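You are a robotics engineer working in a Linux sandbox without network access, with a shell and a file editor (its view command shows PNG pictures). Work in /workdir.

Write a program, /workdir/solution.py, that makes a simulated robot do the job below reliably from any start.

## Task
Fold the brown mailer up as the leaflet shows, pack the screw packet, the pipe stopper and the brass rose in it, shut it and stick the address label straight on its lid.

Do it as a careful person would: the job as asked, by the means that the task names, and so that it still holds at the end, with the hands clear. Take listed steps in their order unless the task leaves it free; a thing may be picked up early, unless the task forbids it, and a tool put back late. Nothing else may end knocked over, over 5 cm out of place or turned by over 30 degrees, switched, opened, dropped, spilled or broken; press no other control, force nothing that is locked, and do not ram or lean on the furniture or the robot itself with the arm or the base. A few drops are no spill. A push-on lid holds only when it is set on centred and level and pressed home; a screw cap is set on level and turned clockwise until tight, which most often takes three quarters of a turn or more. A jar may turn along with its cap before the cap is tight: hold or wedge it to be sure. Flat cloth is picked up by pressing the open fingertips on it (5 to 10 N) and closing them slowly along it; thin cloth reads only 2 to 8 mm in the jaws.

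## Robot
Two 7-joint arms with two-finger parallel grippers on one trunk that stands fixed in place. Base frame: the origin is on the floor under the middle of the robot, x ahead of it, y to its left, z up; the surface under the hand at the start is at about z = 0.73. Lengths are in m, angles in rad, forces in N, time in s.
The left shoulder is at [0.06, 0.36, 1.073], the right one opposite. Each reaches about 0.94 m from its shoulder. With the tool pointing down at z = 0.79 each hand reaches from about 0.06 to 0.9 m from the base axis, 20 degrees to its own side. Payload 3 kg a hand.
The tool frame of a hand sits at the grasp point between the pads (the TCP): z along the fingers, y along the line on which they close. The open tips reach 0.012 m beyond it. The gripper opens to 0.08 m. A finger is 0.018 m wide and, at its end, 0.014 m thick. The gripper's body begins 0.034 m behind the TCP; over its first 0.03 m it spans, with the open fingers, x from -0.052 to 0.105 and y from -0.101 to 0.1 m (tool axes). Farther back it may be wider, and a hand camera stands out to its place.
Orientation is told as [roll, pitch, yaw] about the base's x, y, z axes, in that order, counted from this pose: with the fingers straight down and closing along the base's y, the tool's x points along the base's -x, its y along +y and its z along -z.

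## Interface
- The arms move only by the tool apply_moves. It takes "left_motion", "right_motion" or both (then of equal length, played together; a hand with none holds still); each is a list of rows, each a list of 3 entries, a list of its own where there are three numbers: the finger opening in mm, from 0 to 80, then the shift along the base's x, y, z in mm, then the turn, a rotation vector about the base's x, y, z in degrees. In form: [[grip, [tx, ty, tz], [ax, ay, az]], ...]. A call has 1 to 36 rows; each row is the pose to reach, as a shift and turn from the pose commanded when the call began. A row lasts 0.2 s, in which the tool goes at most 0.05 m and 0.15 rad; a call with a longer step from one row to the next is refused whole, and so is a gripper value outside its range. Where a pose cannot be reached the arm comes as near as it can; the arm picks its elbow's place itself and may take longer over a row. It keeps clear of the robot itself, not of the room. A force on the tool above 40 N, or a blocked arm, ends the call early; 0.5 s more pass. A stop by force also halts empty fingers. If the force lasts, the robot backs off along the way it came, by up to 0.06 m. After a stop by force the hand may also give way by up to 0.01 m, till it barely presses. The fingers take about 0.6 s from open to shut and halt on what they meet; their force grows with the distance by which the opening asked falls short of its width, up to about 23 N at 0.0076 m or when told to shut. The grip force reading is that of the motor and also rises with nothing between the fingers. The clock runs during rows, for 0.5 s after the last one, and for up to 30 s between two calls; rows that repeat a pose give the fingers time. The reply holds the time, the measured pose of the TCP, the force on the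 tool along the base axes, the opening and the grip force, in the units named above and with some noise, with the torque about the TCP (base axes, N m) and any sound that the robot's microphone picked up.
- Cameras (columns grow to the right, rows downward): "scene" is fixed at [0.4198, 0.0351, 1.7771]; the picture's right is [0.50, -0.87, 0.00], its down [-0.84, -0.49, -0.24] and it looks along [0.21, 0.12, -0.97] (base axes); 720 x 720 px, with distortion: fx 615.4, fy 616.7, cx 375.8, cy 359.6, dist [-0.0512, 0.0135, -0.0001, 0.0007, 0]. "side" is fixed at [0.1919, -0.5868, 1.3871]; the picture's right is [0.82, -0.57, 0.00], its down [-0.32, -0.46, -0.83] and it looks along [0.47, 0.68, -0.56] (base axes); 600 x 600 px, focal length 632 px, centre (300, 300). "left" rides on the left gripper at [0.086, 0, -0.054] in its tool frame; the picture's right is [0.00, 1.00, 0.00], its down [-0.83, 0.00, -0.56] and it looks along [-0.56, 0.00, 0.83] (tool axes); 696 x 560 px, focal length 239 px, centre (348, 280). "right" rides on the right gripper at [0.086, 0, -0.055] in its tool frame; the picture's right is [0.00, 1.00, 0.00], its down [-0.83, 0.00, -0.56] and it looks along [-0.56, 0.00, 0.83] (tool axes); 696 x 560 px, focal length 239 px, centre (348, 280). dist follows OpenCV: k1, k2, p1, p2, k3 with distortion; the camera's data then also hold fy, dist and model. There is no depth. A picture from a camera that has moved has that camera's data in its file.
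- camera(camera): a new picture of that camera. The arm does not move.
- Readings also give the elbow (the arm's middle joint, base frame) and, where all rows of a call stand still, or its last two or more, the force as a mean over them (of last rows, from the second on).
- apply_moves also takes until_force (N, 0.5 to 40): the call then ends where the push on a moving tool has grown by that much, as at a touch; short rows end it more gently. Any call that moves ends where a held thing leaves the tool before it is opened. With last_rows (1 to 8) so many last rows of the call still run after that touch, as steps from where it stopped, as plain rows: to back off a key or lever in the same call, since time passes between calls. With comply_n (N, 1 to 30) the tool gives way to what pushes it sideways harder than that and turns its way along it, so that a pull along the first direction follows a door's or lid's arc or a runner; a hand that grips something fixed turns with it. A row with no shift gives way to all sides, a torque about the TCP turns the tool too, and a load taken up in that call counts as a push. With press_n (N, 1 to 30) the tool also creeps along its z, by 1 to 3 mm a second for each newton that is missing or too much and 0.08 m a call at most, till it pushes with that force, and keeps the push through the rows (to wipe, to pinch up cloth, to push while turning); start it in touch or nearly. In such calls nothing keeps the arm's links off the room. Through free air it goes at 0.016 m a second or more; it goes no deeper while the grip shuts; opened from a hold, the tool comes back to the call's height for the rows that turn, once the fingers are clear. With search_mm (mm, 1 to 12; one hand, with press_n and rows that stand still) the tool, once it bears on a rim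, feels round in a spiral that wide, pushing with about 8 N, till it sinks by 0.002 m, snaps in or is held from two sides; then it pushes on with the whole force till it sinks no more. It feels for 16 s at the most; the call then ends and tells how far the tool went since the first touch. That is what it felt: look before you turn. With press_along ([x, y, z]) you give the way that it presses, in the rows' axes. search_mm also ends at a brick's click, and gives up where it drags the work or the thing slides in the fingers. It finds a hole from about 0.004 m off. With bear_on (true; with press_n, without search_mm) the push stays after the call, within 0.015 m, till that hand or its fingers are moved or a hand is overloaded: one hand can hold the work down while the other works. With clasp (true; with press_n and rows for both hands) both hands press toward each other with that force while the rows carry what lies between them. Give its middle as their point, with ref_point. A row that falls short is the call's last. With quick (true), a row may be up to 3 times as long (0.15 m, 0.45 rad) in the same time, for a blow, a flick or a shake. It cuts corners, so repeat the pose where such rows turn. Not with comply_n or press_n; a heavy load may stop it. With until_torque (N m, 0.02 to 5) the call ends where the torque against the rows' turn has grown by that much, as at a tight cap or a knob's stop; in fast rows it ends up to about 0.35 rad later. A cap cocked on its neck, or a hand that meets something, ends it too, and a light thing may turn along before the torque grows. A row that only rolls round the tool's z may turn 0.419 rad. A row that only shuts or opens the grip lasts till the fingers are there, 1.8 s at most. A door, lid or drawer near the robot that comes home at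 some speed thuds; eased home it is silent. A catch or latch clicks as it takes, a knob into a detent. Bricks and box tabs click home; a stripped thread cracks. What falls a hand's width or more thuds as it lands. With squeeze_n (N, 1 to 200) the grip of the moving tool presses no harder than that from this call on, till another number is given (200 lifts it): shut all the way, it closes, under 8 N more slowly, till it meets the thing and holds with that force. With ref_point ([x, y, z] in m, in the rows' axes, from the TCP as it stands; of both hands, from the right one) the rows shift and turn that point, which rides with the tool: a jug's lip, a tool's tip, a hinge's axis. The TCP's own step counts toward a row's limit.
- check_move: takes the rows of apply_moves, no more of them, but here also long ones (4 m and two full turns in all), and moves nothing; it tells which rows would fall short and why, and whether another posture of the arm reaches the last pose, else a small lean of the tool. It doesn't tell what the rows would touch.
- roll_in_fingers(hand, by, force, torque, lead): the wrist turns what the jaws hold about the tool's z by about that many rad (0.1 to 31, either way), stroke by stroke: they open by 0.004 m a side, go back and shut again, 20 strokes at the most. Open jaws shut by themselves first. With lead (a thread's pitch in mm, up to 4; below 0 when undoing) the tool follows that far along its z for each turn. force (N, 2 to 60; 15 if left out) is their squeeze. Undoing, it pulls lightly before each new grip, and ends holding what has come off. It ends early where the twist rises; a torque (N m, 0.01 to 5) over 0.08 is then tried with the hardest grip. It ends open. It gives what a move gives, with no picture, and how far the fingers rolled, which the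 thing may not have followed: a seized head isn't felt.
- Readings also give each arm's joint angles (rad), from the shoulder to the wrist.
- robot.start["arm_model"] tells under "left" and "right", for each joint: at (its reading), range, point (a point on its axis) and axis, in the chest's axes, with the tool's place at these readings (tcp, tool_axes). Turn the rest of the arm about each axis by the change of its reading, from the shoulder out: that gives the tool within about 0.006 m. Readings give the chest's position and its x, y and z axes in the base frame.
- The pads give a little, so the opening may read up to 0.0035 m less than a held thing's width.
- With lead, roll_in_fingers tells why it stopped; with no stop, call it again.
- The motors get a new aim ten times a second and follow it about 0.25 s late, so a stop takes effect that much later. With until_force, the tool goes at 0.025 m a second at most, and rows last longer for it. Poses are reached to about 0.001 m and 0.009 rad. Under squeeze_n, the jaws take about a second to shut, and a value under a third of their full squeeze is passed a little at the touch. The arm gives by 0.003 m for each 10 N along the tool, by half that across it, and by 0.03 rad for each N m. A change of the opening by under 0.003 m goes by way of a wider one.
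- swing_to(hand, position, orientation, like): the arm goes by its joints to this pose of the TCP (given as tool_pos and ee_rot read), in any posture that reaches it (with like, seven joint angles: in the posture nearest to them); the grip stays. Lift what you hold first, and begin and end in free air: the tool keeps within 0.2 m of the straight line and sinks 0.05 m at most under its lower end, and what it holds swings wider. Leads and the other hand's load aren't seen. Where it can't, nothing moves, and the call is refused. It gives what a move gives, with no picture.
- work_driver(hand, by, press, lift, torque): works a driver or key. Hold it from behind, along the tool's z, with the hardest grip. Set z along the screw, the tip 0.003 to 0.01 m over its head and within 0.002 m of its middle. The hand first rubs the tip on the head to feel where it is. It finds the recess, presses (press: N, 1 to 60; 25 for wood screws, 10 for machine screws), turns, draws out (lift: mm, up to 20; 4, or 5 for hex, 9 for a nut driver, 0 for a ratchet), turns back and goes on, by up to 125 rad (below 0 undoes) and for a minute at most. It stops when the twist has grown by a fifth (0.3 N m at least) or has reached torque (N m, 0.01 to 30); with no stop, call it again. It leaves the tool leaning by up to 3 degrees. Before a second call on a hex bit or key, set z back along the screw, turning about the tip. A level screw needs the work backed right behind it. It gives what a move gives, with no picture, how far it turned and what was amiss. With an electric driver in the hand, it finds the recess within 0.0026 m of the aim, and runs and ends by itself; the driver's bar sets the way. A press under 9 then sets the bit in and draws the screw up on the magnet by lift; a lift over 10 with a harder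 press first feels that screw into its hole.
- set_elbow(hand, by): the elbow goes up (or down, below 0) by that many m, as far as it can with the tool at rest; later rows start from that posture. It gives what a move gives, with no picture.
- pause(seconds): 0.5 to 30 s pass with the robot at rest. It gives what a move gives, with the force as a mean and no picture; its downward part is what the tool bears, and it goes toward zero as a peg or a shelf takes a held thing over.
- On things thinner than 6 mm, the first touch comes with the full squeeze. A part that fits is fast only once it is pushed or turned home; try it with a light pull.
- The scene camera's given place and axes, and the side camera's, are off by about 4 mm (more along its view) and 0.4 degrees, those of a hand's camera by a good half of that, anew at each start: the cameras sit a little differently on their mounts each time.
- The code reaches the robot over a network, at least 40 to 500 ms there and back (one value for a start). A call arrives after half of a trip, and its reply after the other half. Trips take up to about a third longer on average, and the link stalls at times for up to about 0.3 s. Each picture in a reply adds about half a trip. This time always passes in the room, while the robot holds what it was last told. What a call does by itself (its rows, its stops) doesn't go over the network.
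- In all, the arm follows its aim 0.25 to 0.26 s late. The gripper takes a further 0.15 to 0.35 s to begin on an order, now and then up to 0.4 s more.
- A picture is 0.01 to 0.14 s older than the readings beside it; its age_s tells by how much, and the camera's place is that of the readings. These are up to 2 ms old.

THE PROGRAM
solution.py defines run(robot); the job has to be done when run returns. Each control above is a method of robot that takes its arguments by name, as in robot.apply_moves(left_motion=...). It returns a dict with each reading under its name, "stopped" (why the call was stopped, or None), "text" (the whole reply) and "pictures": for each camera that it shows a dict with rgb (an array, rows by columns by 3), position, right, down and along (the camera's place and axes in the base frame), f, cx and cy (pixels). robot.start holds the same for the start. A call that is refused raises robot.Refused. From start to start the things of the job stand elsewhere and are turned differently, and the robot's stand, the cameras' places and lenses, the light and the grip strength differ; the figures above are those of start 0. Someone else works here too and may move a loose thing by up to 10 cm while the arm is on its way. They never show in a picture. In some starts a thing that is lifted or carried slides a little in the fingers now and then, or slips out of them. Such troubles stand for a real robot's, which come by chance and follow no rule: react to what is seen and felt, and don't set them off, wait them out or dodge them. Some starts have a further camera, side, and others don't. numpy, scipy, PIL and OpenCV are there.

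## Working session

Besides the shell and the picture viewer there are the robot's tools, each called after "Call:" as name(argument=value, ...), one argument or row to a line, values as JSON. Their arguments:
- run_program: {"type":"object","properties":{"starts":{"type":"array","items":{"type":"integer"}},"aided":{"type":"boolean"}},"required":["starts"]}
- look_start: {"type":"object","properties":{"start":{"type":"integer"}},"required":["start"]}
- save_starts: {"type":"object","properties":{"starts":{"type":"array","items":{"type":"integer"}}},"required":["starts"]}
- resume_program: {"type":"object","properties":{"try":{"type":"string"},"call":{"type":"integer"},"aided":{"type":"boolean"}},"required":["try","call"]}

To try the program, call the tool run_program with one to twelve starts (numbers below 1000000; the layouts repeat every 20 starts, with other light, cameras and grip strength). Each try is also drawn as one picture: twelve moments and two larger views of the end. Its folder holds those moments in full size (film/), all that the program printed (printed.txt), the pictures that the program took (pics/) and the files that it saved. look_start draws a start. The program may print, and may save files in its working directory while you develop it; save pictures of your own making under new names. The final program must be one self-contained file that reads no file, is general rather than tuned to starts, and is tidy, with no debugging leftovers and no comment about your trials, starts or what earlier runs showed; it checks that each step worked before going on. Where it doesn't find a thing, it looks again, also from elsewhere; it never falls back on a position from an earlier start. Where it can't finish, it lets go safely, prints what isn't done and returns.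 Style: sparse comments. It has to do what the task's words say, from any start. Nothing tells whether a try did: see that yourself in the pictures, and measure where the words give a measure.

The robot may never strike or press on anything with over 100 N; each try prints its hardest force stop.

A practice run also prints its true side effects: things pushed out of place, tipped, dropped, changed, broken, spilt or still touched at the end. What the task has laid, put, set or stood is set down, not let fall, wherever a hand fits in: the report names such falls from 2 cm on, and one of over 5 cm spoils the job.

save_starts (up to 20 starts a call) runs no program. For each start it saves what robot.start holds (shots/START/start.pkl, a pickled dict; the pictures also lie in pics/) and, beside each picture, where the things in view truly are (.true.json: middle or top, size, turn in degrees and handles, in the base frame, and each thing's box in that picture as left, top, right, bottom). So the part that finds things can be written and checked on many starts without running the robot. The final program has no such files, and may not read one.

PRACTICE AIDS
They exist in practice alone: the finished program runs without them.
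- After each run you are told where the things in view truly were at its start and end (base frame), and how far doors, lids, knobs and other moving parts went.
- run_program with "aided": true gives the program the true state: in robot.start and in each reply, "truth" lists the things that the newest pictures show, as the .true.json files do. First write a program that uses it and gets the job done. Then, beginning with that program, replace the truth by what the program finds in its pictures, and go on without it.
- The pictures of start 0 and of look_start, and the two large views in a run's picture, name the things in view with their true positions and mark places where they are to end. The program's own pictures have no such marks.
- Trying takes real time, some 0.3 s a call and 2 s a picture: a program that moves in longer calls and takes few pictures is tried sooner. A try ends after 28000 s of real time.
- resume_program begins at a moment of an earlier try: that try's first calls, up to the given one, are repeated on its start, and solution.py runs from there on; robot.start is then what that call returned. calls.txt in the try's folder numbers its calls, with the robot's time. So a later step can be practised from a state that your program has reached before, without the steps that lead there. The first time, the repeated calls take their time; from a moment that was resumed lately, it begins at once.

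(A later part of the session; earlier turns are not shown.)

```bash
cd /workdir; cat dev/steps.py
```

```text
# ---------------------------------------------------------------- folding

class Flap:
    """A panel that a closed, upright finger turns from outside its free edge."""

    def __init__(self, hinge, outward, length, half):
        self.H, self.n, self.L, self.half = V(*hinge, 0), V(*outward, 0), length, half
        self.edge = self.H + self.n * (length + half)

    def tip(self, angle, lap=12):
        c, s = cs(angle)
        if angle <= 90:
            return self.H + self.n * (self.L * c + 1.5 * s + self.half) + Z * (1.5 + self.L * s - lap)
        r = self.L - 12
        return self.H + self.n * (r * c + 1.5 * s + self.half) + Z * (1.5 + r * s - 1.5 * c)


def seat(A, h):
    """Brings the fingertips to about 1 mm over the board, without touching it."""
    for _ in range(6):
        z = A.at(h)[2]
        if z < 1.55:
            return
        if A.force(h)[2] > 7:
            raise Trouble("the finger came down on the card")
        A.go({h: A.cmd(h) - Z * min(0.7, (z - 1.15) * 0.6)}, step=0.35, hold=1)


def pry(A, h, f):
    """Lifts a flat panel by friction on its edge, so that it springs back with a gap under it."""
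    A.go({h: ease(f.edge + f.n * 7 + Z * 1.8, g=0) + [f.edge + f.n * d + Z * 1.8 for d in (4.5, 2.5)]}, hold=1)
    seat(A, h)
    A.go({h: [A.cmd(h)] * 5}, press_n=3, press_along=-f.n)
    seat(A, h)
    p = A.cmd(h)
    arc = [p + f.L * (f.n * (c - 1) + Z * s) for c, s in map(cs, (6, 16, 28, 40))]
    A.go({h: [p] * 7 + arc}, press_n=10, press_along=-f.n)


def stand_up(A, h, f, angle, lap=10):
    """Turns a panel from this angle to about 60 degrees."""
    p = f.edge + f.n * 4
    if angle < 8:
        pry(A, h, f)
    A.go({h: [p + Z * 35] + ease(p + Z * 2.4, g=0, heights=(18, 8, 4, 1.5, 0))}, step=20, hold=1)
    first = math.degrees(math.asin((lap + 2) / f.L))
    A.go({h: [p + Z * 2.4 - f.n * 4] * 5 + [f.tip(a, lap) for a in np.arange(first, 58, 3)]}, press_n=5, press_along=-f.n)


def raise_flap(A, M, name, f, o, spot, to):
    h, k = "right", "left"
    A.go({h: (f.edge + f.n * 3 + Z * 90, o, 0), k: (V(*spot, 90), out(k, 17), 76)})
    hold_down(A, k, spot, out(k, 17))
    M.look(h)
    if np.linalg.norm(A.at(k)[:2] - spot) > 8:
        raise Trouble("the mailer has moved")
    stand_up(A, h, f, M.angle[name])
    A.go({h: [f.tip(a) for a in range(65, to + 1, 5)]}, step=6, hold=1)
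    A.go({h: [f.tip(a) for a in range(to - 10, 40, -15)] + [f.tip(30) + f.n * 6 + Z * 60]}, step=15)
    A.go({k: lift_off(A, k)})


def crease_front(A, M):
    raise_flap(A, M, "front wall", Flap((-51.4, -28), (-1, 0), 59, 14), out("right"), (58, 50), 80)


def too_far(A):
    return next(du for du in range(200) if A.stretch("right", V(274 - du, -46, 0)) < REACH)


def draw_near(A, M):
    """Pulls the blank toward the robot by its creased front wall."""
    h, p, du = "right", V(-46.5, 0, 7), min(too_far(A) + 2, 92)
    A.go({h: [(V(-45, -120, 130), ori(0), 76), p + V(12, 0, 70)] + ease(p + X * 12)})
    A.go({h: p - X * du}, step=8, hold=1)
    A.shift(-du * A.F[:, 0])
    A.go({h: [p + X * 12, p + V(12, 0, 90), V(-35, -170, 120)]})


def pinch_front(A, M, k, other={}):
    """Takes hold of the front wall, coming in under the lid."""
    s, u = SIDE[k], -51.4 - sag(M.angle["front wall"], 42)
    A.go({k: [(V(-15, 170 * s, 125), ori(0), 34), V(-62, 60 * s, 85), (None, out(k, 15, -3)), V(u, 62 * s, 70)], **other})
    A.go({k: [V(u, 52 * s, 26), (V(-52, 52 * s, 26), None, 0)]}, step=15, hold=3)
    if not 1 < A.width(k) < 9:
        raise Trouble("the front wall was not gripped")


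def leave_front(A, k):
    s = SIDE[k]
    A.go({k: [(A.at(k), None, 30)] * 3 + [V(-55, 62 * s, 70), V(-62, 60 * s, 85), (None, ori(0)), V(-15, 170 * s, 125)]})


def misplacement(A, M):
    """How far the mailer should go, to be on the board and to leave the hands room by the feeder and the robot."""
    M.label_on_feeder()
    least_x, gap = ((0, 298), (425, 372), (450, 315))[len(M.locked)]
    dx = max(0, -115 - M.on_board(V(0, 0, 0))[0], least_x - A.O[0])
    dy = M.label_at[1] + gap - A.O[1]
    if len(M.locked) < 2:
        dy = max(dy, 0)
    if M.locked:
        dy = min([dy] + [max(0, p[1] - 125) for p, _ in M.items().values() if -95 < p[0] < 90 + dx])
    return V(dx, dy, -A.yaw * bool(M.locked))


def reposition(A, M):
    k, move = "left", misplacement(A, M)
    pinch_front(A, M, k)
    p = A.cmd(k)
    A.shift(move, move[2])
    A.go({k: (p, out(k, 15, -3)), "right": (V(20, -200, 160), out("right"))}, step=8, turn=2, hold=1)
    leave_front(A, k)


def crease_tuck(A, M):
    """Stands the tuck flap up as a handle for the back wall."""
    A.go({"right": (V(260, -120, 130), ori(0))})
    raise_flap(A, M, "tuck flap", Flap((210, -44), (1, 0), 52.5, 9), ori(0), (86, 62), 115)


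def on_wall(end, angle, r, lean):
    """A finger on the outside of the front (-1) or back (1) wall, r from its crease."""
    c, s = cs(angle)
    u, z = 51.4 + r * c + 1.5 * s + 9 * cs(lean)[0], 1.5 + r * s - 1.5 * c - 9 * cs(lean)[1]
    return V(end * u, -26, z), ori(0, end * lean), 0


def lift_back(A, h):
    """Pulls lid and back wall up by the tuck flap, taut, so that only the back crease bends."""
    def pose(a):
        c, s = cs(a)
        p = V(51.4 + (158.6 + min(1, a / 20)) * c, -26, 1.5 + 159.6 * s) + V(-cs(a / 8)[1], 0, cs(a / 8)[0]) * 14
        return p, out(h, 8, -a / 8)

    A.go({h: [(V(213, -26, 90), out(h, 8), 78)] + ease(V(213, -26, 15.5)) + [(*pose(0), 40), (None, None, 0)]}, hold=4)
    A.go({h: [pose(a) for a in (*range(4, 101, 4), 100, 100, *range(92, 55, -9))] + [(None, None, 80)]}, hold=3)
    A.go({h: A.cmd(h) + Z * 40})


def raise_walls(A, M):
    """Bends front and back wall so far over that they spring back to upright."""
    h, k = "right", "left"
    if M.angle["back wall"] < 25 and M.angle["tuck flap"] < 50:
        crease_tuck(A, M)
        park(A)
        M.look(*HANDS, turned={"tuck flap": 56})
    A.go({k: (V(3, 172, 90), out(k, 15), 70)})
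    hold_down(A, k, (3, 172), out(k, 15), 70, 25)
    if M.angle["back wall"] < 25:
        lift_back(A, h)
    else:
        A.go({h: V(205, -200, 185)})
    if M.angle["back wall"] < WALL_UP:
        f = Flap((51.4, -26), (1, 0), 158.6, 9)
        A.go({h: [(V(205, -26, 185), ori(0), 0), V(205, -26, 95)]})
        A.go({h: [f.tip(a, 16) for a in range(42, 91, 4)]
              + [on_wall(1, 90 + 35 * t, 142 - 22 * t, 30 * t) for t in np.linspace(0, 1, 8)]}, step=15, hold=1)
        A.go({h: on_wall(1, 130, 44, 30)}, step=8, hold=1)
        A.go({h: [on_wall(1, a, 44, 30) for a in (140, 147, 152)]}, step=2, hold=2)
        A.dwell(6)
        back = (135, 48, 30), (125, 120, 30), (100, 140, 10), (70, 150, 0)
        A.go({h: [on_wall(1, *w) for w in back] + [V(130, -26, 200)]}, step=15)
    if M.angle["front wall"] < WALL_UP:
        f = Flap((-51.4, -26), (-1, 0), 59, 9)
        A.go({h: [V(*A.cmd(h)[:2], 205), (V(-35, -26, 205), ori(0), 0), V(-120, -26, 110), V(-120, -26, 25)]})
        A.go({h: [f.tip(a) for a in range(30, 91, 5)] + [on_wall(-1, a, 46, (a - 90) / 5) for a in range(100, 141, 10)]},
             step=10, hold=1)
        A.go({h: [on_wall(-1, a, 46, 10) for a in (147, 153)]}, step=2, hold=2)
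        A.dwell(8)
        A.go({h: [f.tip(a) for a in (140, 120, 100, 80)] + [(V(-90, -26, 130), ori(0))]}, step=15)
    A.go({k: lift_off(A, k), h: [A.cmd(h), V(max(-40, A.cmd(h)[0]), -190, A.cmd(h)[2])]})


# For the front (-1) and back (1) ear: its angle, and the hand's yaw, two leans and height at that angle.
EAR_WAY = {-1: ((0, 45, 75, 110), (-45, -45, -30, 0), (-7, -6, -5, -7), (6, 14, 8, 0), (10, 12, 26, 26)),
           1: ((0, 40, 80, 120), (-90, -70, -35, 0), (0, -6, -9, -13), (26, 26, 18, 3), (13, 14, 25, 28))}


def on_ear(s, end, angle, gap=0):
    """A finger low on the ear's outside; at the back it is one of the open jaws, to stay under the wing."""
    c, n = cs(angle)
    along, inward = V(-end * n, s * c, 0), V(-end * c, -s * n, 0)
    yaw, du, dv, z = (np.interp(angle, EAR_WAY[end][0], k) for k in EAR_WAY[end][1:])
    o = ori(yaw * s, du, dv * s)
    x, y = mat(o).T[:2]
    g, half, r = 0, 14, 37
    if end > 0:
        g, half, r = 80 if angle < 8 else 66 if angle < 22 else 52, 7, np.interp(angle, (0, 60), (46, 37))
    corner = 9 * x * math.tanh(5 * x @ inward) + half * y * math.tanh(5 * y @ inward)
    off = 1.5 + gap + 9 * abs(x @ inward) + half * abs(y @ inward)
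    p = V(end * 53, 85 * s, z) + (r - corner @ along) * along - off * inward
    return p - y * s * (g / 2 + 7) * (end > 0), o, g


def sag(wall, z):
    """How far a wall at this angle leans out at height z."""
    return z * math.tan(math.radians(np.clip(90 - wall, 0, 32)))


def fold_ear(A, h, end, wall):
    s = SIDE[h]
    p, o, g = on_ear(s, end, 0, 8)
    q = p + X * end * sag(wall, 38)
    if end > 0:
        A.go({h: [(V(10, 180 * s, 110), o, g), p + V(-16, 45 * s, 60), p + V(-16, 19 * s, 2), q + Y * 17 * s, q]})
    else:
        A.go({h: [(p + V(25, 35 * s, 65), o * V(1, 0, 1), g), q + V(-3, 30 * s, 15), (q, o)]})
    A.go({h: [on_ear(s, end, a) for a in range(0, 101, 5)]}, step=10, hold=1)
    A.go({h: [on_ear(s, end, a) for a in range(105, 161, 5)]}, step=10, hold=1)
    A.dwell(2.5)
    A.go({h: [on_ear(s, end, a) for a in range(145, 89, -15)] + [V(-5, 95 * s, 85), (V(0, 125 * s, 90), ori(-30 * s))]}, step=20)


def lean_front(A, h):
    """Tips the front wall outward, so that the corner of its ear cannot dig into the floor."""
    v = 66 * SIDE[h]
    A.go({h: [(V(-15, 125 * SIDE[h], 95), ori(0, -7), 0), V(-30, v, 85), V(-30, v, 44)]}, step=25)
    A.go({h: [V(-60, v, 42), V(-60, v, 42), V(-40, v, 48), V(-40, v, 80)]}, step=12)


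def square_walls(A, M, h):
    """Pushes back and front wall upright again."""
    s, u = SIDE[h], max(75, 51.4 + sag(M.angle["back wall"], 130))
    A.go({h: [(V(10, 170 * s, 150), out(h, 22), 78), V(u, 160 * s, 125), V(u, 112 * s, 115), V(6, 112 * s, 115)]},
         step=15, hold=1)
    A.go({h: [V(30, 112 * s, 115), V(30, 160 * s, 130), (V(-30, 140 * s, 100), out(h, 10), 0), V(-100, 70 * s, 80),
              V(-100, 60 * s, 42), V(-64, 60 * s, 42)]}, step=15, hold=1)
    A.go({h: [V(-90, 60 * s, 45), V(-90, 70 * s, 80), V(0, 170 * s, 110)]})


def fold_ears(A, M, h):
    k, spot = OTHER[h], (0, -162 * SIDE[h])
    A.go({k: (V(*spot, 130), out(k, 12), 70), h: (V(10, 180 * SIDE[h], 130), out(h), 0)})
    hold_down(A, k, spot, out(k, 12), 70)
    if M.angle[h + " back ear"] < EAR_IN:
        fold_ear(A, h, 1, M.angle["back wall"])
    if M.angle[h + " front ear"] < EAR_IN:
        if M.angle["front wall"] > 79:
            lean_front(A, h)
        fold_ear(A, h, -1, min(M.angle["front wall"], 76))
    if h == "right":
        square_walls(A, M, h)
    A.go({k: lift_off(A, k)})


def crease_inner(A, M, h):
    s = SIDE[h]
    items = [p for p, _ in M.items().values()]
    u = max((-22, 22, 0, -30, 30, -38, 38), key=lambda u: min([48] + [np.linalg.norm(p - V(u, 228 * s, 0)) for p in items]))
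    f = Flap((u, 150.6 * s), (0, s), 58.9 if u else 61.9, 14)
    A.go({h: [(f.edge + f.n * 7 + Z * 75, ori(0, 8), 0), (f.edge + f.n * 7 + Z * 35, ori(0))]})
    stand_up(A, h, f, 0, lap=3)
    over = lambda a, t: f.tip(a) + X * (-10 - u) * min(1, t)
    A.go({h: [over(a, (a - 60) / 45) for a in range(65, 131, 5)]}, step=6, hold=1)
    A.dwell(4)
    A.go({h: [over(a, 1) for a in (110, 90, 70)] + [V(-10, 200 * s, 80), (V(-10, 170 * s, 100), None, 76)]}, step=15, hold=1)


def lift_outer(A, h):
    s = SIDE[h]
    at = lambda a: V(-8, s * (88.2 + 65.5 * cs(a)[0]), 30 + 65 * cs(a)[1])
    A.go({h: [(V(-10, 158 * s, 85), ori(0), 76), at(0) + Y * s * 5, (at(0), None, 30), (None, None, 0)]}, step=15, hold=3)
    if A.width(h) < 1:
        raise Trouble("the inner wall was not gripped")
    A.go({h: [at(a) for a in range(5, 86, 5)]}, hold=10)
    A.go({h: [at(a) for a in (75, 65, 55, 45)] + [(None, None, 62)]}, hold=2)
    A.go({h: [A.cmd(h) + Z * 45, (V(-10, 190 * s, 125), None, 76)]}, hold=1)


def roll_in(A, h):
    """The inner finger pushes the outer wall up, till the inner wall drops over the ears between the jaws."""
    s = SIDE[h]

    def jaws(v, z, g, lean=0):
        c, n = cs(lean)
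        u, du = (np.interp(v, (91, 140, 235), k) for k in ((-10, -14, -18), (-3, 6, 12)))
        return V(u, s * (v - g / 2 * c), z + g / 2 * n), ori(0, du, s * lean), g

    A.go({h: [jaws(235, 90, 62, 30), jaws(235, 42, 62, 30)]})
    A.go({h: jaws(140, 42, 62, 30)}, step=8, hold=1)
    A.go({h: jaws(91, 42, 62, 30)}, step=5, hold=1)
    A.go({h: [jaws(91, *w) for w in ((38, 62, 21), (32, 56, 15), (28, 50, 10), (25, 43, 5))]}, step=4, hold=1)
    A.go({h: [jaws(91, 24, g) for g in (37, 31, 25, 19)]}, step=4, hold=2)


def lock_side(A, M, h):
    """Rolls a side over the ears and presses its tab into the slot."""
    s, k = SIDE[h], OTHER[h]
    outer, inner = h + " outer wall", h + " inner wall"
    ready = V(-10, 200 * s, 130), ori(0, 6), 62
    if k in M.locked:
        pinch_front(A, M, k, {h: ready})
        for _ in range(2):
            bear_down(A, k, Z * 14)
    else:
        A.go({h: ready, k: (V(-5, -168 * s, 130), out(k, 12), 70)})
        hold_down(A, k, (-5, -168 * s), out(k, 12), 70, 22)
    M.look(h)
    if M.angle[outer] < 22:
        if M.angle[inner] < 55:
            crease_inner(A, M, h)
            M.look(h, turned={inner: 72})
        lift_outer(A, h)
    clicks = A.clicks
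    if M.angle[outer] < 75:
        roll_in(A, h)
    else:
        A.go({h: [(V(-12, 85 * s, 90), ori(0, -3), 45), V(-12, 85 * s, 24)]}, step=15)
    if k not in M.locked:
        A.go({k: lift_off(A, k)})
    A.go({h: (V(-12, 85 * s, 24), None, 0)}, hold=12)
    A.go({h: (V(-5, 85.5 * s, 22), ori(0), 7.5)}, hold=3)
    if k not in M.locked:
        A.go({k: V(0, -180 * s, 110)})
        square_walls(A, M, k)
        A.go({k: (V(0, -168 * s, 90), out(k, 12), 50)})
        hold_down(A, k, (0, -168 * s), out(k, 12), 50, 20)
    for _ in range(4):
        if A.force(h)[2] < 23:
            A.go({h: A.cmd(h) - Z * min(5.5, (28 - A.force(h)[2]) * 0.3)}, step=1.5, hold=2)
    A.go({h: [A.at(h) + Z] + [(None, None, 36)] * 4 + [V(-15, 85 * s, 80), V(-15, 110 * s, 105), V(0, 200 * s, 130)]}, step=25)
    if k in M.locked:
        leave_front(A, k)
    else:
        A.go({k: lift_off(A, k)})
    M.heard[h] += 1 + 2 * (A.clicks > clicks)


# ---------------------------------------------------------------- packing

# Width between the jaws, and place in the box.
ITEMS = {"brass rose": (46, (-14, -25)), "pipe stopper": (42, (-14, 26)), "screw packet": (52, (15, 0))}


def room(M, p, yaw, others):
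    """How far the hand over p keeps from the box, the leaflet and the other items."""
    R = rot(Z, yaw)
    body = [(x, y) for x in (-25, 25) for y in range(-101, 102, 25)] + [(52, 0), (-75, 0), (-113, 0)]
    body = p + np.c_[body, np.zeros(len(body))] @ R.T
    outside = lambda q, lo, hi: np.linalg.norm(np.maximum(0, np.maximum(lo - q, q - hi))[:, :2], axis=1).min()
    gaps = [outside(body, V(-62, -130, 0), V(58, 130, 0)), outside(M.on_board(body), V(240, -230, 0), V(900, 230, 0))]
    return min(gaps + [np.linalg.norm(p + R @ Y * y - q) - 42 for q in others for y in (-46, 46)])


def survey_items(A, M):
    for place in (V(40, 260, 170), V(140, 330, 200), V(150, 210, 230), V(-30, 330, 150)):
        A.go({"left": (place, tilted(-20, -30), 80)}, hold=1)
        M.look("left")
        yield M.items()


def choose_grip(A, M, name, seen):
    """The hand's yaw and lean, and the width it meets. The packet is gripped short only where nothing else fits."""
    (p, turn), width = seen[name], ITEMS[name][0]
    others = [q for other, (q, _) in seen.items() if other != name]
    if turn is None:
        grips = [(yaw, lean, width) for yaw in range(-190, -9, 10) for lean in (5, 18)]
    else:
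        grips = [((turn + 100) % 180 - 190, 18, width), ((turn + 10) % 180 - 190, 18, 34)]

    def merit(grip):
        yaw, lean, w = grip
        strain = max(0, A.stretch("left", p - rot(Z, yaw) @ X * 215 * cs(lean)[1]) - REACH)
        return min(room(M, p, yaw, others), 22) - strain - abs(yaw + 50) / 40 - lean / 4 - 12 * (w < width)

    return max(grips, key=merit)


def pick(A, M, name, seen):
    h = "left"
    for _ in range(4):
        p = seen[name][0]
        yaw, lean, width = choose_grip(A, M, name, seen)
        o = tilted(yaw, lean)
        # The packet is held off its middle, since it has to go close to the lid.
        q = p - rot(Z, yaw) @ X * 12 * (width > 50) + Z * (2.5 + 9 * cs(lean)[1])
        way = [V(*A.cmd(h)[:2], max(60, A.cmd(h)[2])), (V(q[0], max(q[1], 250), 90), o, 78)]
        A.go({h: way + [q + Z * 60, q + Z * 30]}, hold=1)
        M.shoot(h)
        seen = {**seen, name: M.items(p, 130).get(name)}
        if seen[name] is None:
            break
        shift = seen[name][0] - p
        if np.linalg.norm(shift) < 8:
            A.go({h: ease(q + shift)}, hold=1)
            if A.force(h)[2] > 6:
                break
            A.go({h: (None, None, 0)})
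            if abs(A.width(h) - width + 2) > 6:
                break
            return lean, width
    A.go({h: [(None, None, 78)] * 2 + [A.at(h) + Z * 60]})
    raise Trouble(f"the {name} was not gripped")


def set_down(A, h, p, o):
    A.go({h: [(p + Z * 25, o)] + ease(p + Z)}, hold=1, carry=True)
    A.go({h: [(None, None, 78)] * 3 + [p + Z * 60]})


def pack(A, M, name):
    h = "left"
    seen = next((s for s in survey_items(A, M) if name in s), None)
    if seen is None and name in M.slipped:
        return M.packed.add(name)
    if seen is None:
        raise Trouble(f"the {name} is not to be seen")
    lean, width = pick(A, M, name, seen)
    p, o, spot = A.cmd(h), ori(0, -lean), ITEMS[name][1]
    if width < ITEMS[name][0]:
        A.go({h: [p + Z * 20, V(p[0], 290, 25)]}, step=25, carry=True)
        set_down(A, h, V(110, 290, p[2]), tilted(-135, lean))
        return
    q = V(*spot, 63.5 - 46 * cs(lean)[0] + 17 * cs(lean)[1])
    A.go({h: [p + Z * 28, V(p[0], 250, 32), (V(-20, 250, 35), o)]}, step=35, carry=True)
    try:
        A.go({h: [V(-25, 165, 45), V(-25, 140, 90), V(-25, spot[1], 90), q + V(-5, 0, 45), q + V(-1, 0, 10), q + Z * 3, q]},
             step=30, hold=1, carry=True)
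    except Trouble:
        if A.width(h) > width - 8:
            A.go({h: [V(-25, A.at(h)[1], 95), V(-25, 250, 95), V(-25, 250, 40)]}, step=25, carry=True)
            set_down(A, h, V(-25, 250, p[2]), o)
        elif A.at(h)[1] < 80:
            M.slipped.add(name)
        raise
    (M.packed if A.width(h) > width - 8 else M.slipped).add(name)
    A.go({h: [(None, None, min(80, A.width(h) + 9))] * 3 + [q + V(-5, 0, 45), V(-25, spot[1], 100), (V(-20, 220, 110), ori(-30))]})


# ---------------------------------------------------------------- shutting

HINGE = V(51.4, 0, 60.4)


def along(angle):
    return V(-cs(angle)[1], 0, cs(angle)[0])


def across(angle):
    return V(cs(angle)[0], 0, cs(angle)[1])


def on_wing(s, angle, gap=0):
    """The front finger pushes the wing round, then pulls it toward the lid, with the rear finger behind the lid."""
    c, n = cs(angle)
    u, v = 51.4 - 35 * n + (1.5 + gap) * c, 80 + 35 * c + (1.5 + gap) * n
    pad = u + np.interp(angle, (75, 100), (14, 0))
    g = min(64, 53.5 + np.interp(angle, (125, 160), (22, 1)) - pad) if angle > 90 else 60
    return V(pad + g / 2, s * v, 126), ori(-90 * s, 0, s * np.interp(angle, (0, 45, 90, 130), (38, 48, 60, 70))), g


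def fold_wing(A, M, h):
    s, k = SIDE[h], OTHER[h]
    A.go({h: (V(30, 180 * s, 165), out(h, 20)), k: (V(-40, -160 * s, 130), ori(30 * s))})
    q = V(-55, -38 * s, 58.5)
    A.go({k: [(q + V(-10, -60 * s, 52), ori(0), 34)] + ease(q, heights=(28, 14, 7, 4, 2.5, 1, 0))}, hold=1)
    bear_down(A, k, Z * 18)
    p, o, g = on_wing(s, 0, 14)
    A.go({h: [(p + V(0, 35 * s, 55), o, g), p]})
    # Backing off halfway lets the lid spring upright, so that the finger keeps its leverage.
    A.go({h: [on_wing(s, a) for a in np.linspace(0, 105, 11)]}, step=10, hold=1)
    A.go({h: [on_wing(s, a) for a in (90, 75, 60, 45)] + [on_wing(s, 35, 6)]
          + [on_wing(s, a) for a in np.linspace(45, 171, 13)]}, step=10, hold=1)
    A.go({h: [on_wing(s, a) for a in (150, 130, 110, 90)]
          + [on_wing(s, 90)[0] + V(0, 15 * s, 5), (V(40, 150 * s, 165), out(h, 20))]}, step=20)
    A.go({k: lift_off(A, k) + [V(-50, -130 * s, 110)]})


def brace(A, k):
    """Holds the box by the outer edge of a side wall, out of the lid's way."""
    o, q = out(k, 40), V(0, 92 * SIDE[k], 60)
    z = mat(o)[:, 2]
    A.go({k: [(q - z * 70, o, 64)] + [q - z * d for d in (20, 8, 3, 1)] + [q - Z, q - Z * 2]}, hold=1)
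    bear_down(A, k, V(0, 3 * SIDE[k], 17))


def shut(A, M):
    """The tuck flap is bent no farther than it must be: its spring against the front wall holds the lid."""
    h, k = "right", "left"
    hinge = HINGE - Y * 8
    brace(A, k)
    if M.angle["lid"] > 12:
        push = [hinge + along(a) * 137 - V(9, 0, 16) for a in range(80, -46, -9)]
        A.go({h: [(V(-30, -170, 150), ori(0), 0), V(-105, -130, 150), V(-105, -8, 150), push[0] - X * 12]})
        A.go({h: push}, step=15, hold=8)
        A.go({h: push[-2:-9:-1] + [V(-10, -8, 235), V(20, -200, 235)]}, step=15)
        A.go({k: [A.at(k) + V(0, 2, 3), V(0, 150, 120)]})
        return
    lid = M.angle["lid"] + 1.6 * (M.angle["back wall"] - 90)
    tip = lambda t: hinge + 99.7 * along(lid) + 52.5 * along(t) + 1.5 * across(t)
    palm = lambda t: (tip(t) + V(15, 0, -46), out(h), 80)
    finger = lambda t: (tip(t) + X * np.interp(t, (60, 86), (32, 39)), out(h), 44)
    on_lid = lambda angle, r, lean: (hinge + r * along(angle) + 1.5 * across(angle) - across(lean) * 22, out(h, 0, -lean), 44)

    def astride(angle, tuck, lean):
        return on_lid(angle, 101.6 - 44 * cs(180 - tuck - angle + lean)[0] / cs(tuck)[1], lean)

    A.go({h: [(V(30, -150, 230), out(h), 80), V(48, -8, 230), V(48, -8, 175)]})
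    A.go({h: [palm(t) for t in range(20, 87, 6)]}, step=6, hold=1)
    p, o, g = finger(38)
    A.go({h: [palm(t) for t in (70, 55, 40)] + [V(33, -8, 218), (p + Z * 17, o, g), p + Z * 5]}, step=15)
    over_ridge = (min(lid, 0) - 9, 96), (min(lid, 0) - 8, 104), (4, 103), (12, 104), (20, 106)
    A.go({h: [finger(t) for t in range(38, 91, 6)] + [astride(a, t, 0) for a, t in over_ridge]}, step=6, hold=1)
    A.go({h: [astride(a, np.interp(a, (25, 50), (106, 111)), max(0, a - 30) * 0.7) for a in range(25, 61, 5)]}, step=6, hold=1)
    A.go({h: [on_lid(a, 64, lean) for a, lean in ((63, 22), (66, 20), (70, 15), (75, 9), (80, 3), (85, -2), (90, -6), (93, -6))]},
         step=5, hold=1)
    A.go({h: A.cmd(h) - Z * 3}, step=1.5, hold=2)
    A.dwell(10)
    A.go({h: [A.cmd(h) + Z * z for z in (2, 4, 6, 9, 13, 23, 63)] + [V(0, -170, 150)]})
    A.go({k: [A.at(k) + V(0, 2, 3), V(0, 150, 120)]})


# ---------------------------------------------------------------- label

LABEL_PLACE = V(0, -22, 62)


def seek_label(A, M):
    found = M.label_on_feeder()
    for place in (V(20, -280, 180), V(60, -360, 230), V(-20, -250, 250)):
        if found is None:
            A.go({"right": place}, hold=1)
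            M.shoot("right")
            found = M.label_on_feeder()
    if found is None:
        raise Trouble("the label is not to be seen")
    return found


def take_label(A, M, h, found):
    """Pinches the long edge that stands out of the feeder."""
    for _ in range(3):
        R = rot(Z, found[1]) @ mat(out(h, 0, -35))
        p, o = found[0] - rot(Z, found[1]) @ V(13, -6 * SIDE[h], 0), A.attitude(h, R)
        A.go({h: [(p + V(-5, 0, 55), o + V(0, 15, 0), 30), (p - R[:, 2] * 24, o)]}, hold=1)
        M.shoot(h)
        before, found = found, M.label_on_feeder(h)
        if found is None:
            break
        shift = found[0] - before[0]
        if np.linalg.norm(shift) < 6:
            p = p + shift / 2
            A.go({h: [p - R[:, 2] * 8, p]}, hold=1)
            A.go({h: (None, None, 0)}, hold=2, squeeze_n=5)
            A.go({h: p + Z * 14}, step=7, hold=1)
            if np.linalg.norm(A.force(h)) > 6:
                raise Trouble("the label does not come off")
            return A.go({h: p + V(10, 30, 45)}, step=20)
        A.go({h: p + V(-5, 0, 55)})
    raise Trouble("the label is not where it was")


def stick_label(A, M):
    """One hand lays the label down from its far edge, the other pins it and then presses it on all over."""
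    found = seek_label(A, M)
    h = "right" if A.stretch("right", found[0]) > 410 else "left"
    k, s = OTHER[h], -SIDE[h]
    if h == "left":
        A.go({k: [V(60, -260, 190), V(130, -510, 200)]})
    take_label(A, M, h, found)
    grip, R = LABEL_PLACE - Y * 6 * s, mat(out(h, 0, -45))
    over = grip + V(-3, 0, 50)
    A.go({h: [(over + Z * 15, out(h, 0, -45)), over]}, step=20)
    seen = None
    for place in (V(125, 30 * s, 130), V(135, 70 * s, 110)):
        if seen is None:
            A.go({k: [(V(120, 190 * s, 160), ori(-150 * s), 80), place]}, hold=1)
            M.shoot(k)
            seen = M.label(k, over + R[:, 2] * 13 + Y * 6 * s, 35, 50)
    if seen is None:
        raise Trouble("the label is not in the fingers")
    dx, dy, _ = rot(Z, -seen[1]) @ (seen[0] + V(13, 6 * s, 0)) - V(13, 6 * s, 0)
    held, grip = A.attitude(h, rot(rot(Y, 45) @ Z, -seen[1]) @ R), grip - V(dx, dy, 0)
    q = grip + V(22 + dx, 0, 0) - R[:, 2] * (35 + dx)
    o = tilted(-112 * s, 44)
    r = LABEL_PLACE + V(22, 27 * s, 0) - mat(o)[:, 0] * 9
    A.go({h: [(q + Z * 20, held), q + Z * 12], k: [V(120, 150 * s, 150), (r + V(20, 60 * s, 45), o, 0)]}, step=25)
    A.go({h: [q + Z * 8, q, grip + V(-7, 0, 19), grip + V(-10, 0, 12.5)]}, step=3, hold=1)
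    A.go({k: [r + V(3, 8 * s, 12)] + [r + Z * z for z in (5, 2, 0, -2, -4)]}, hold=2)
    A.go({h: [(None, None, 9)] * 3 + [grip + V(-25, 0, 13), grip + V(-45, 0, 23)]}, step=4, squeeze_n=200)
    A.go({h: [(V(-35, -70 * s, 105), out(h, 0, -30)), (V(20, -200 * s, 140), out(h))],
          k: [r + Z * 5, r + V(0, 5 * s, 20), (LABEL_PLACE + V(10, 32 * s, 18), out(k))]})
    for du in (11, -11):
        A.go({k: [LABEL_PLACE + V(du, dv * s, z) for dv in (31, 15, 0, -15, -31) for z in (5, 0, -4.5, -4.5, 5)]})


# ---------------------------------------------------------------- the job

WALL_UP = 68
EAR_IN = 68
ATTEMPTS = 5


def plan(A, M):
    """Each step: what it is, how to do it, the angles that it should give, and whether it is done."""
    least = lambda names: min(M.angle[n] for n in names)
    with_ = lambda act, arg: lambda A, M: act(A, M, arg)
    walls = {"front wall": 86, "back wall": 86}
    in_place = "set the mailer in place", reposition, {}, lambda: (abs(misplacement(A, M)) < (18, 12, 4)).all()
    steps = [("find the label", seek_label, {}, lambda: M.label_at is not None or M.label_on_feeder()),
             ("crease the front wall", crease_front, {"front wall": 34}, lambda: M.angle["front wall"] > 22),
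             ("draw the mailer within reach", draw_near, {}, lambda: too_far(A) < 6),
             ("raise the front and back walls", raise_walls, {**walls, "tuck flap": 30}, lambda: least(walls) >= WALL_UP)]
    for h in HANDS:
        ears = {h + " back ear": 86, h + " front ear": 86}
        steps += [in_place, (f"fold in the {h} ears", with_(fold_ears, h), ears, lambda e=ears: least(e) >= EAR_IN)]
    for h in HANDS:
        side = {h + " outer wall": 90, h + " inner wall": 178}
        steps += [in_place, (f"roll in the {h} side", with_(lock_side, h), side, lambda h=h: M.side_holds(h))]
    steps.append(in_place)
    for name in ITEMS:
        steps.append((f"pack the {name}", with_(pack, name), {} if name == "screw packet" else None, lambda n=name: n in M.packed))
    for h in HANDS:
        wing = {h + " lid wing": 90}
        steps.append((f"fold the {h} lid wing", with_(fold_wing, h), wing, lambda w=wing: least(w) > 80))
    return steps + [("shut the lid", shut, {"lid": 91, "tuck flap": 88}, lambda: M.angle["lid"] > 84),
                    ("stick on the label", stick_label, {"lid": 91}, lambda: M.label("right", LABEL_PLACE - Z * 2, 60))]


def recover(A):
    for _ in range(3):
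        back_out(A)
        try:
            return park(A)
        except Trouble:
            pass
    raise Trouble("the hands could not get clear")


def attempt(A, M, act, turned):
    try:
        act(A, M)
        if turned is None:
            return
        park(A)
    except Trouble as trouble:
        print("trying again:", trouble)
        recover(A)
    M.look(*HANDS, turned=turned or {})


def run(robot):
    A = Arms(robot)
    M = Mailer(A)
    steps = plan(A, M)
    try:
        M.find()
        while steps:
            what, act, turned, done = steps[0]
            for _ in range(ATTEMPTS):
                if not done():
                    attempt(A, M, act, turned)
            if not done():
                raise Trouble("it did not work")
            steps.pop(0)
        print("done")
    except Trouble as trouble:
        back_out(A)
        print(f"stopped ({trouble}); not done:", "; ".join(step[0] for step in steps if step[1] is not reposition))
```

```bash
cd /workdir; cat dev/log.py; cat dev/sum.sh; cat dev/mk.sh
```

```text
# ---- development logging
import pickle, builtins, sys as _sys
LOG = open("moves.txt", "w")
STEP, GOT, COUNT, ATTEMPTS = [""], {}, [0], 3
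_ab = lambda n: "".join(w[0] for w in n.split())
def print(*a, **k):
    if "file" in k: return builtins.print(*a, **k, flush=True)
    builtins.print("  P", *a, file=LOG, flush=True)
    if not str(a[0]).startswith("trying"): builtins.print(" ".join(map(str, a))[:110])
def _wrap(owner, name):
    def deco(f):
        old = owner[name] if isinstance(owner, dict) else getattr(owner, name)
        new = lambda *a, **k: f(old, *a, **k)
        owner.__setitem__(name, new) if isinstance(owner, dict) else setattr(owner, name, new)
    return deco
@_wrap(Arms, "call")
def _(old, A, control, **k):
    r = old(A, control, **k)
    if control == "camera": GOT[k["camera"]] = r
    if control == "swing_to": print("  swing", k["hand"], file=LOG)
    return r
def _truth(): return {t["name"]: t for r in GOT.values() for t in r.get("truth", [])}
def _dump(M, tag, turned, before, was):
    A, T, s = M.A, _truth(), ""
    pics = {c: {**p, "rgb": cv2.imencode(".png", p["rgb"])[1]} for r in GOT.values() for c, p in r["pictures"].items()}
    pickle.dump(dict(tag=tag, step=STEP[0], turned=turned, pics=pics, truth=T, before=before, after=dict(M.angle), was=was, error=M.error, board=getattr(M, "board", None),
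                     hands={h: (*A.measured(h), A.width(h)) for h in HANDS}, locked=set(M.locked), packed=set(M.packed), sure={}), open(f"look{COUNT[0]:02d}.pkl", "wb"))
    for n in M.creases:
        t = T.get("brown mailer " + n, {}).get("now")
        if t is not None and "inner" in n: t = t + T["brown mailer " + n.replace("inner wall", "wall top")]["now"] if "brown mailer " + n.replace("inner wall", "wall top") in T else None
        bad = t is not None and abs(t - M.angle[n]) > 7 and t > 15 and tag == "look" and n != "tuck flap"
        if abs(M.angle[n] - before[n]) > 4.5 or n in turned or bad: s += f" {_ab(n)}{M.angle[n]:.0f}" + (f"!{t:.0f}" if bad else "")
    m = T.get("brown mailer")
    if tag == "look":
        d = np.round(np.r_[A.O[:2] - was[:2], A.yaw - was[2]]).astype(int)
        if abs(d).max() > 3: s += f" d{d.tolist()}"
        if m and abs(A.O[:2] - np.array(m["centre"][:2]) * 1000).max() > 2.6: s += f" E{np.round(A.O[:2] - np.array(m['centre'][:2]) * 1000, 1).tolist()}"
        if M.misfit(M.angle) > 0.08: s += f" mis{M.misfit(M.angle):.2f}"
    print(f"  {tag}{COUNT[0]} {STEP[0]} t{A.last['clock']:.0f} c{A.clicks}" + s.replace(", ", ","), file=LOG)
    COUNT[0] += 1
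@_wrap(Mailer, "shoot")
def _(old, M, *cams):
    GOT.clear(); old(M, *cams)
    if _sys._getframe(2).f_code.co_name != "look": _dump(M, "shoot", {}, M.angle, (*M.A.O[:2], M.A.yaw))
@_wrap(Mailer, "look")
def _(old, M, *hands, turned={}):
    before, was = dict(M.angle), (*M.A.O[:2], M.A.yaw)
    old(M, *hands, turned=turned); _dump(M, "look", turned, before, was)
@_wrap(Mailer, "find")
def _(old, M):
    GOT["start"] = M.A.robot.start; _dump(M, "start", {}, M.angle, (0, 0, 0)); old(M)
@_wrap(Mailer, "label")
def _(old, M, h, around, reach, tilt=0):
    r = old(M, h, around, reach, tilt); t = _truth().get("address label")
    if STEP[0].startswith(("stick", "seek")):
        print("  label", r and (np.round(r[0][:2], 1).tolist(), float(r[1])), t and (np.round(M.A.F.T @ (np.array(t["centre"]) * 1000 - M.A.O) - around).astype(int).tolist(), round(t["yaw"] + 90 - M.A.yaw), t["tilt"]), file=LOG)
    return r
@_wrap(globals(), "attempt")
def _(old, A, M, act, turned):
    STEP[0] = act.__name__ if act.__name__ != "<lambda>" else " ".join(getattr(c.cell_contents, "__name__", c.cell_contents) for c in act.__closure__)
    print(STEP[0], file=LOG); old(A, M, act, turned)
@_wrap(Arms, "go")
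def _(old, A, ways, *a, **k):
    f = _sys._getframe(2); where = f"{f.f_code.co_name}:{f.f_lineno}"
    if f.f_code.co_name == "bear_down": where = f"{f.f_back.f_code.co_name}:bear"
    try: old(A, ways, *a, **k)
    except Trouble as e:
        print("  !", where, str(e)[:200], [np.round(A.at(h)).astype(int).tolist() for h in ways], file=LOG); raise
    finally:
        s = f"{where} t{A.last['clock']:.0f} c{A.clicks}"
        for h in HANDS:
            s += f" |{h[0].upper() if h in ways else h[0]} {np.round(A.at(h), 1).tolist()} d{np.round(A.cmd(h) - A.at(h)).astype(int).tolist()} F{np.round(A.force(h)).astype(int).tolist()} w{A.width(h):.0f}"
            if h in ways: s += f" e{A.last[h + '_elbow'][2]:.2f} q" + ",".join(f"{x:.1f}" for x in A.last[h + "_joint angles"][3:])
        extra = [l[:220] for l in A.last["text"].split("\n") if not l.startswith(("clock", "left_", "right_", "chest", "left joints", "right joints", "stops so far"))]
        print(s.replace(", ", ","), *extra, file=LOG)
#!/bin/bash
# sum.sh RUN [from-pattern]: one line of looks and troubles per start
cd /workdir; for d in runs/$1_start*; do echo "== ${d##*t}: $(grep '^  ' $d/moves.txt | sed -n "/${2:-.}/,\$p" | grep -v 'swing\|start0\|crease_front\|look1 \|P trying again: stopped\|P trying again: a pose' | sed 's/^  \(look\|shoot\)[0-9]* //; s/ t[0-9]* c/ c/; s/ c0//; s/lock_side /S/; s/fold_ears /E/; s/fold_wing /G/; s/raise_walls/W/; s/left/l/; s/right/r/; s/: the force on the tool passed its limit at//; s/(the readings.*measured one//; s/stopped in row/row/; s/ y-\?[01]$//; s/ d\[-\?[0-2],-\?[0-2]\]//' | cut -c1-100 | head -${3:-30} | tr '\n' '|')"; done
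#!/bin/bash
cd /workdir; cat dev/arms.py "$@" > solution.py; python3 -m py_compile solution.py
```

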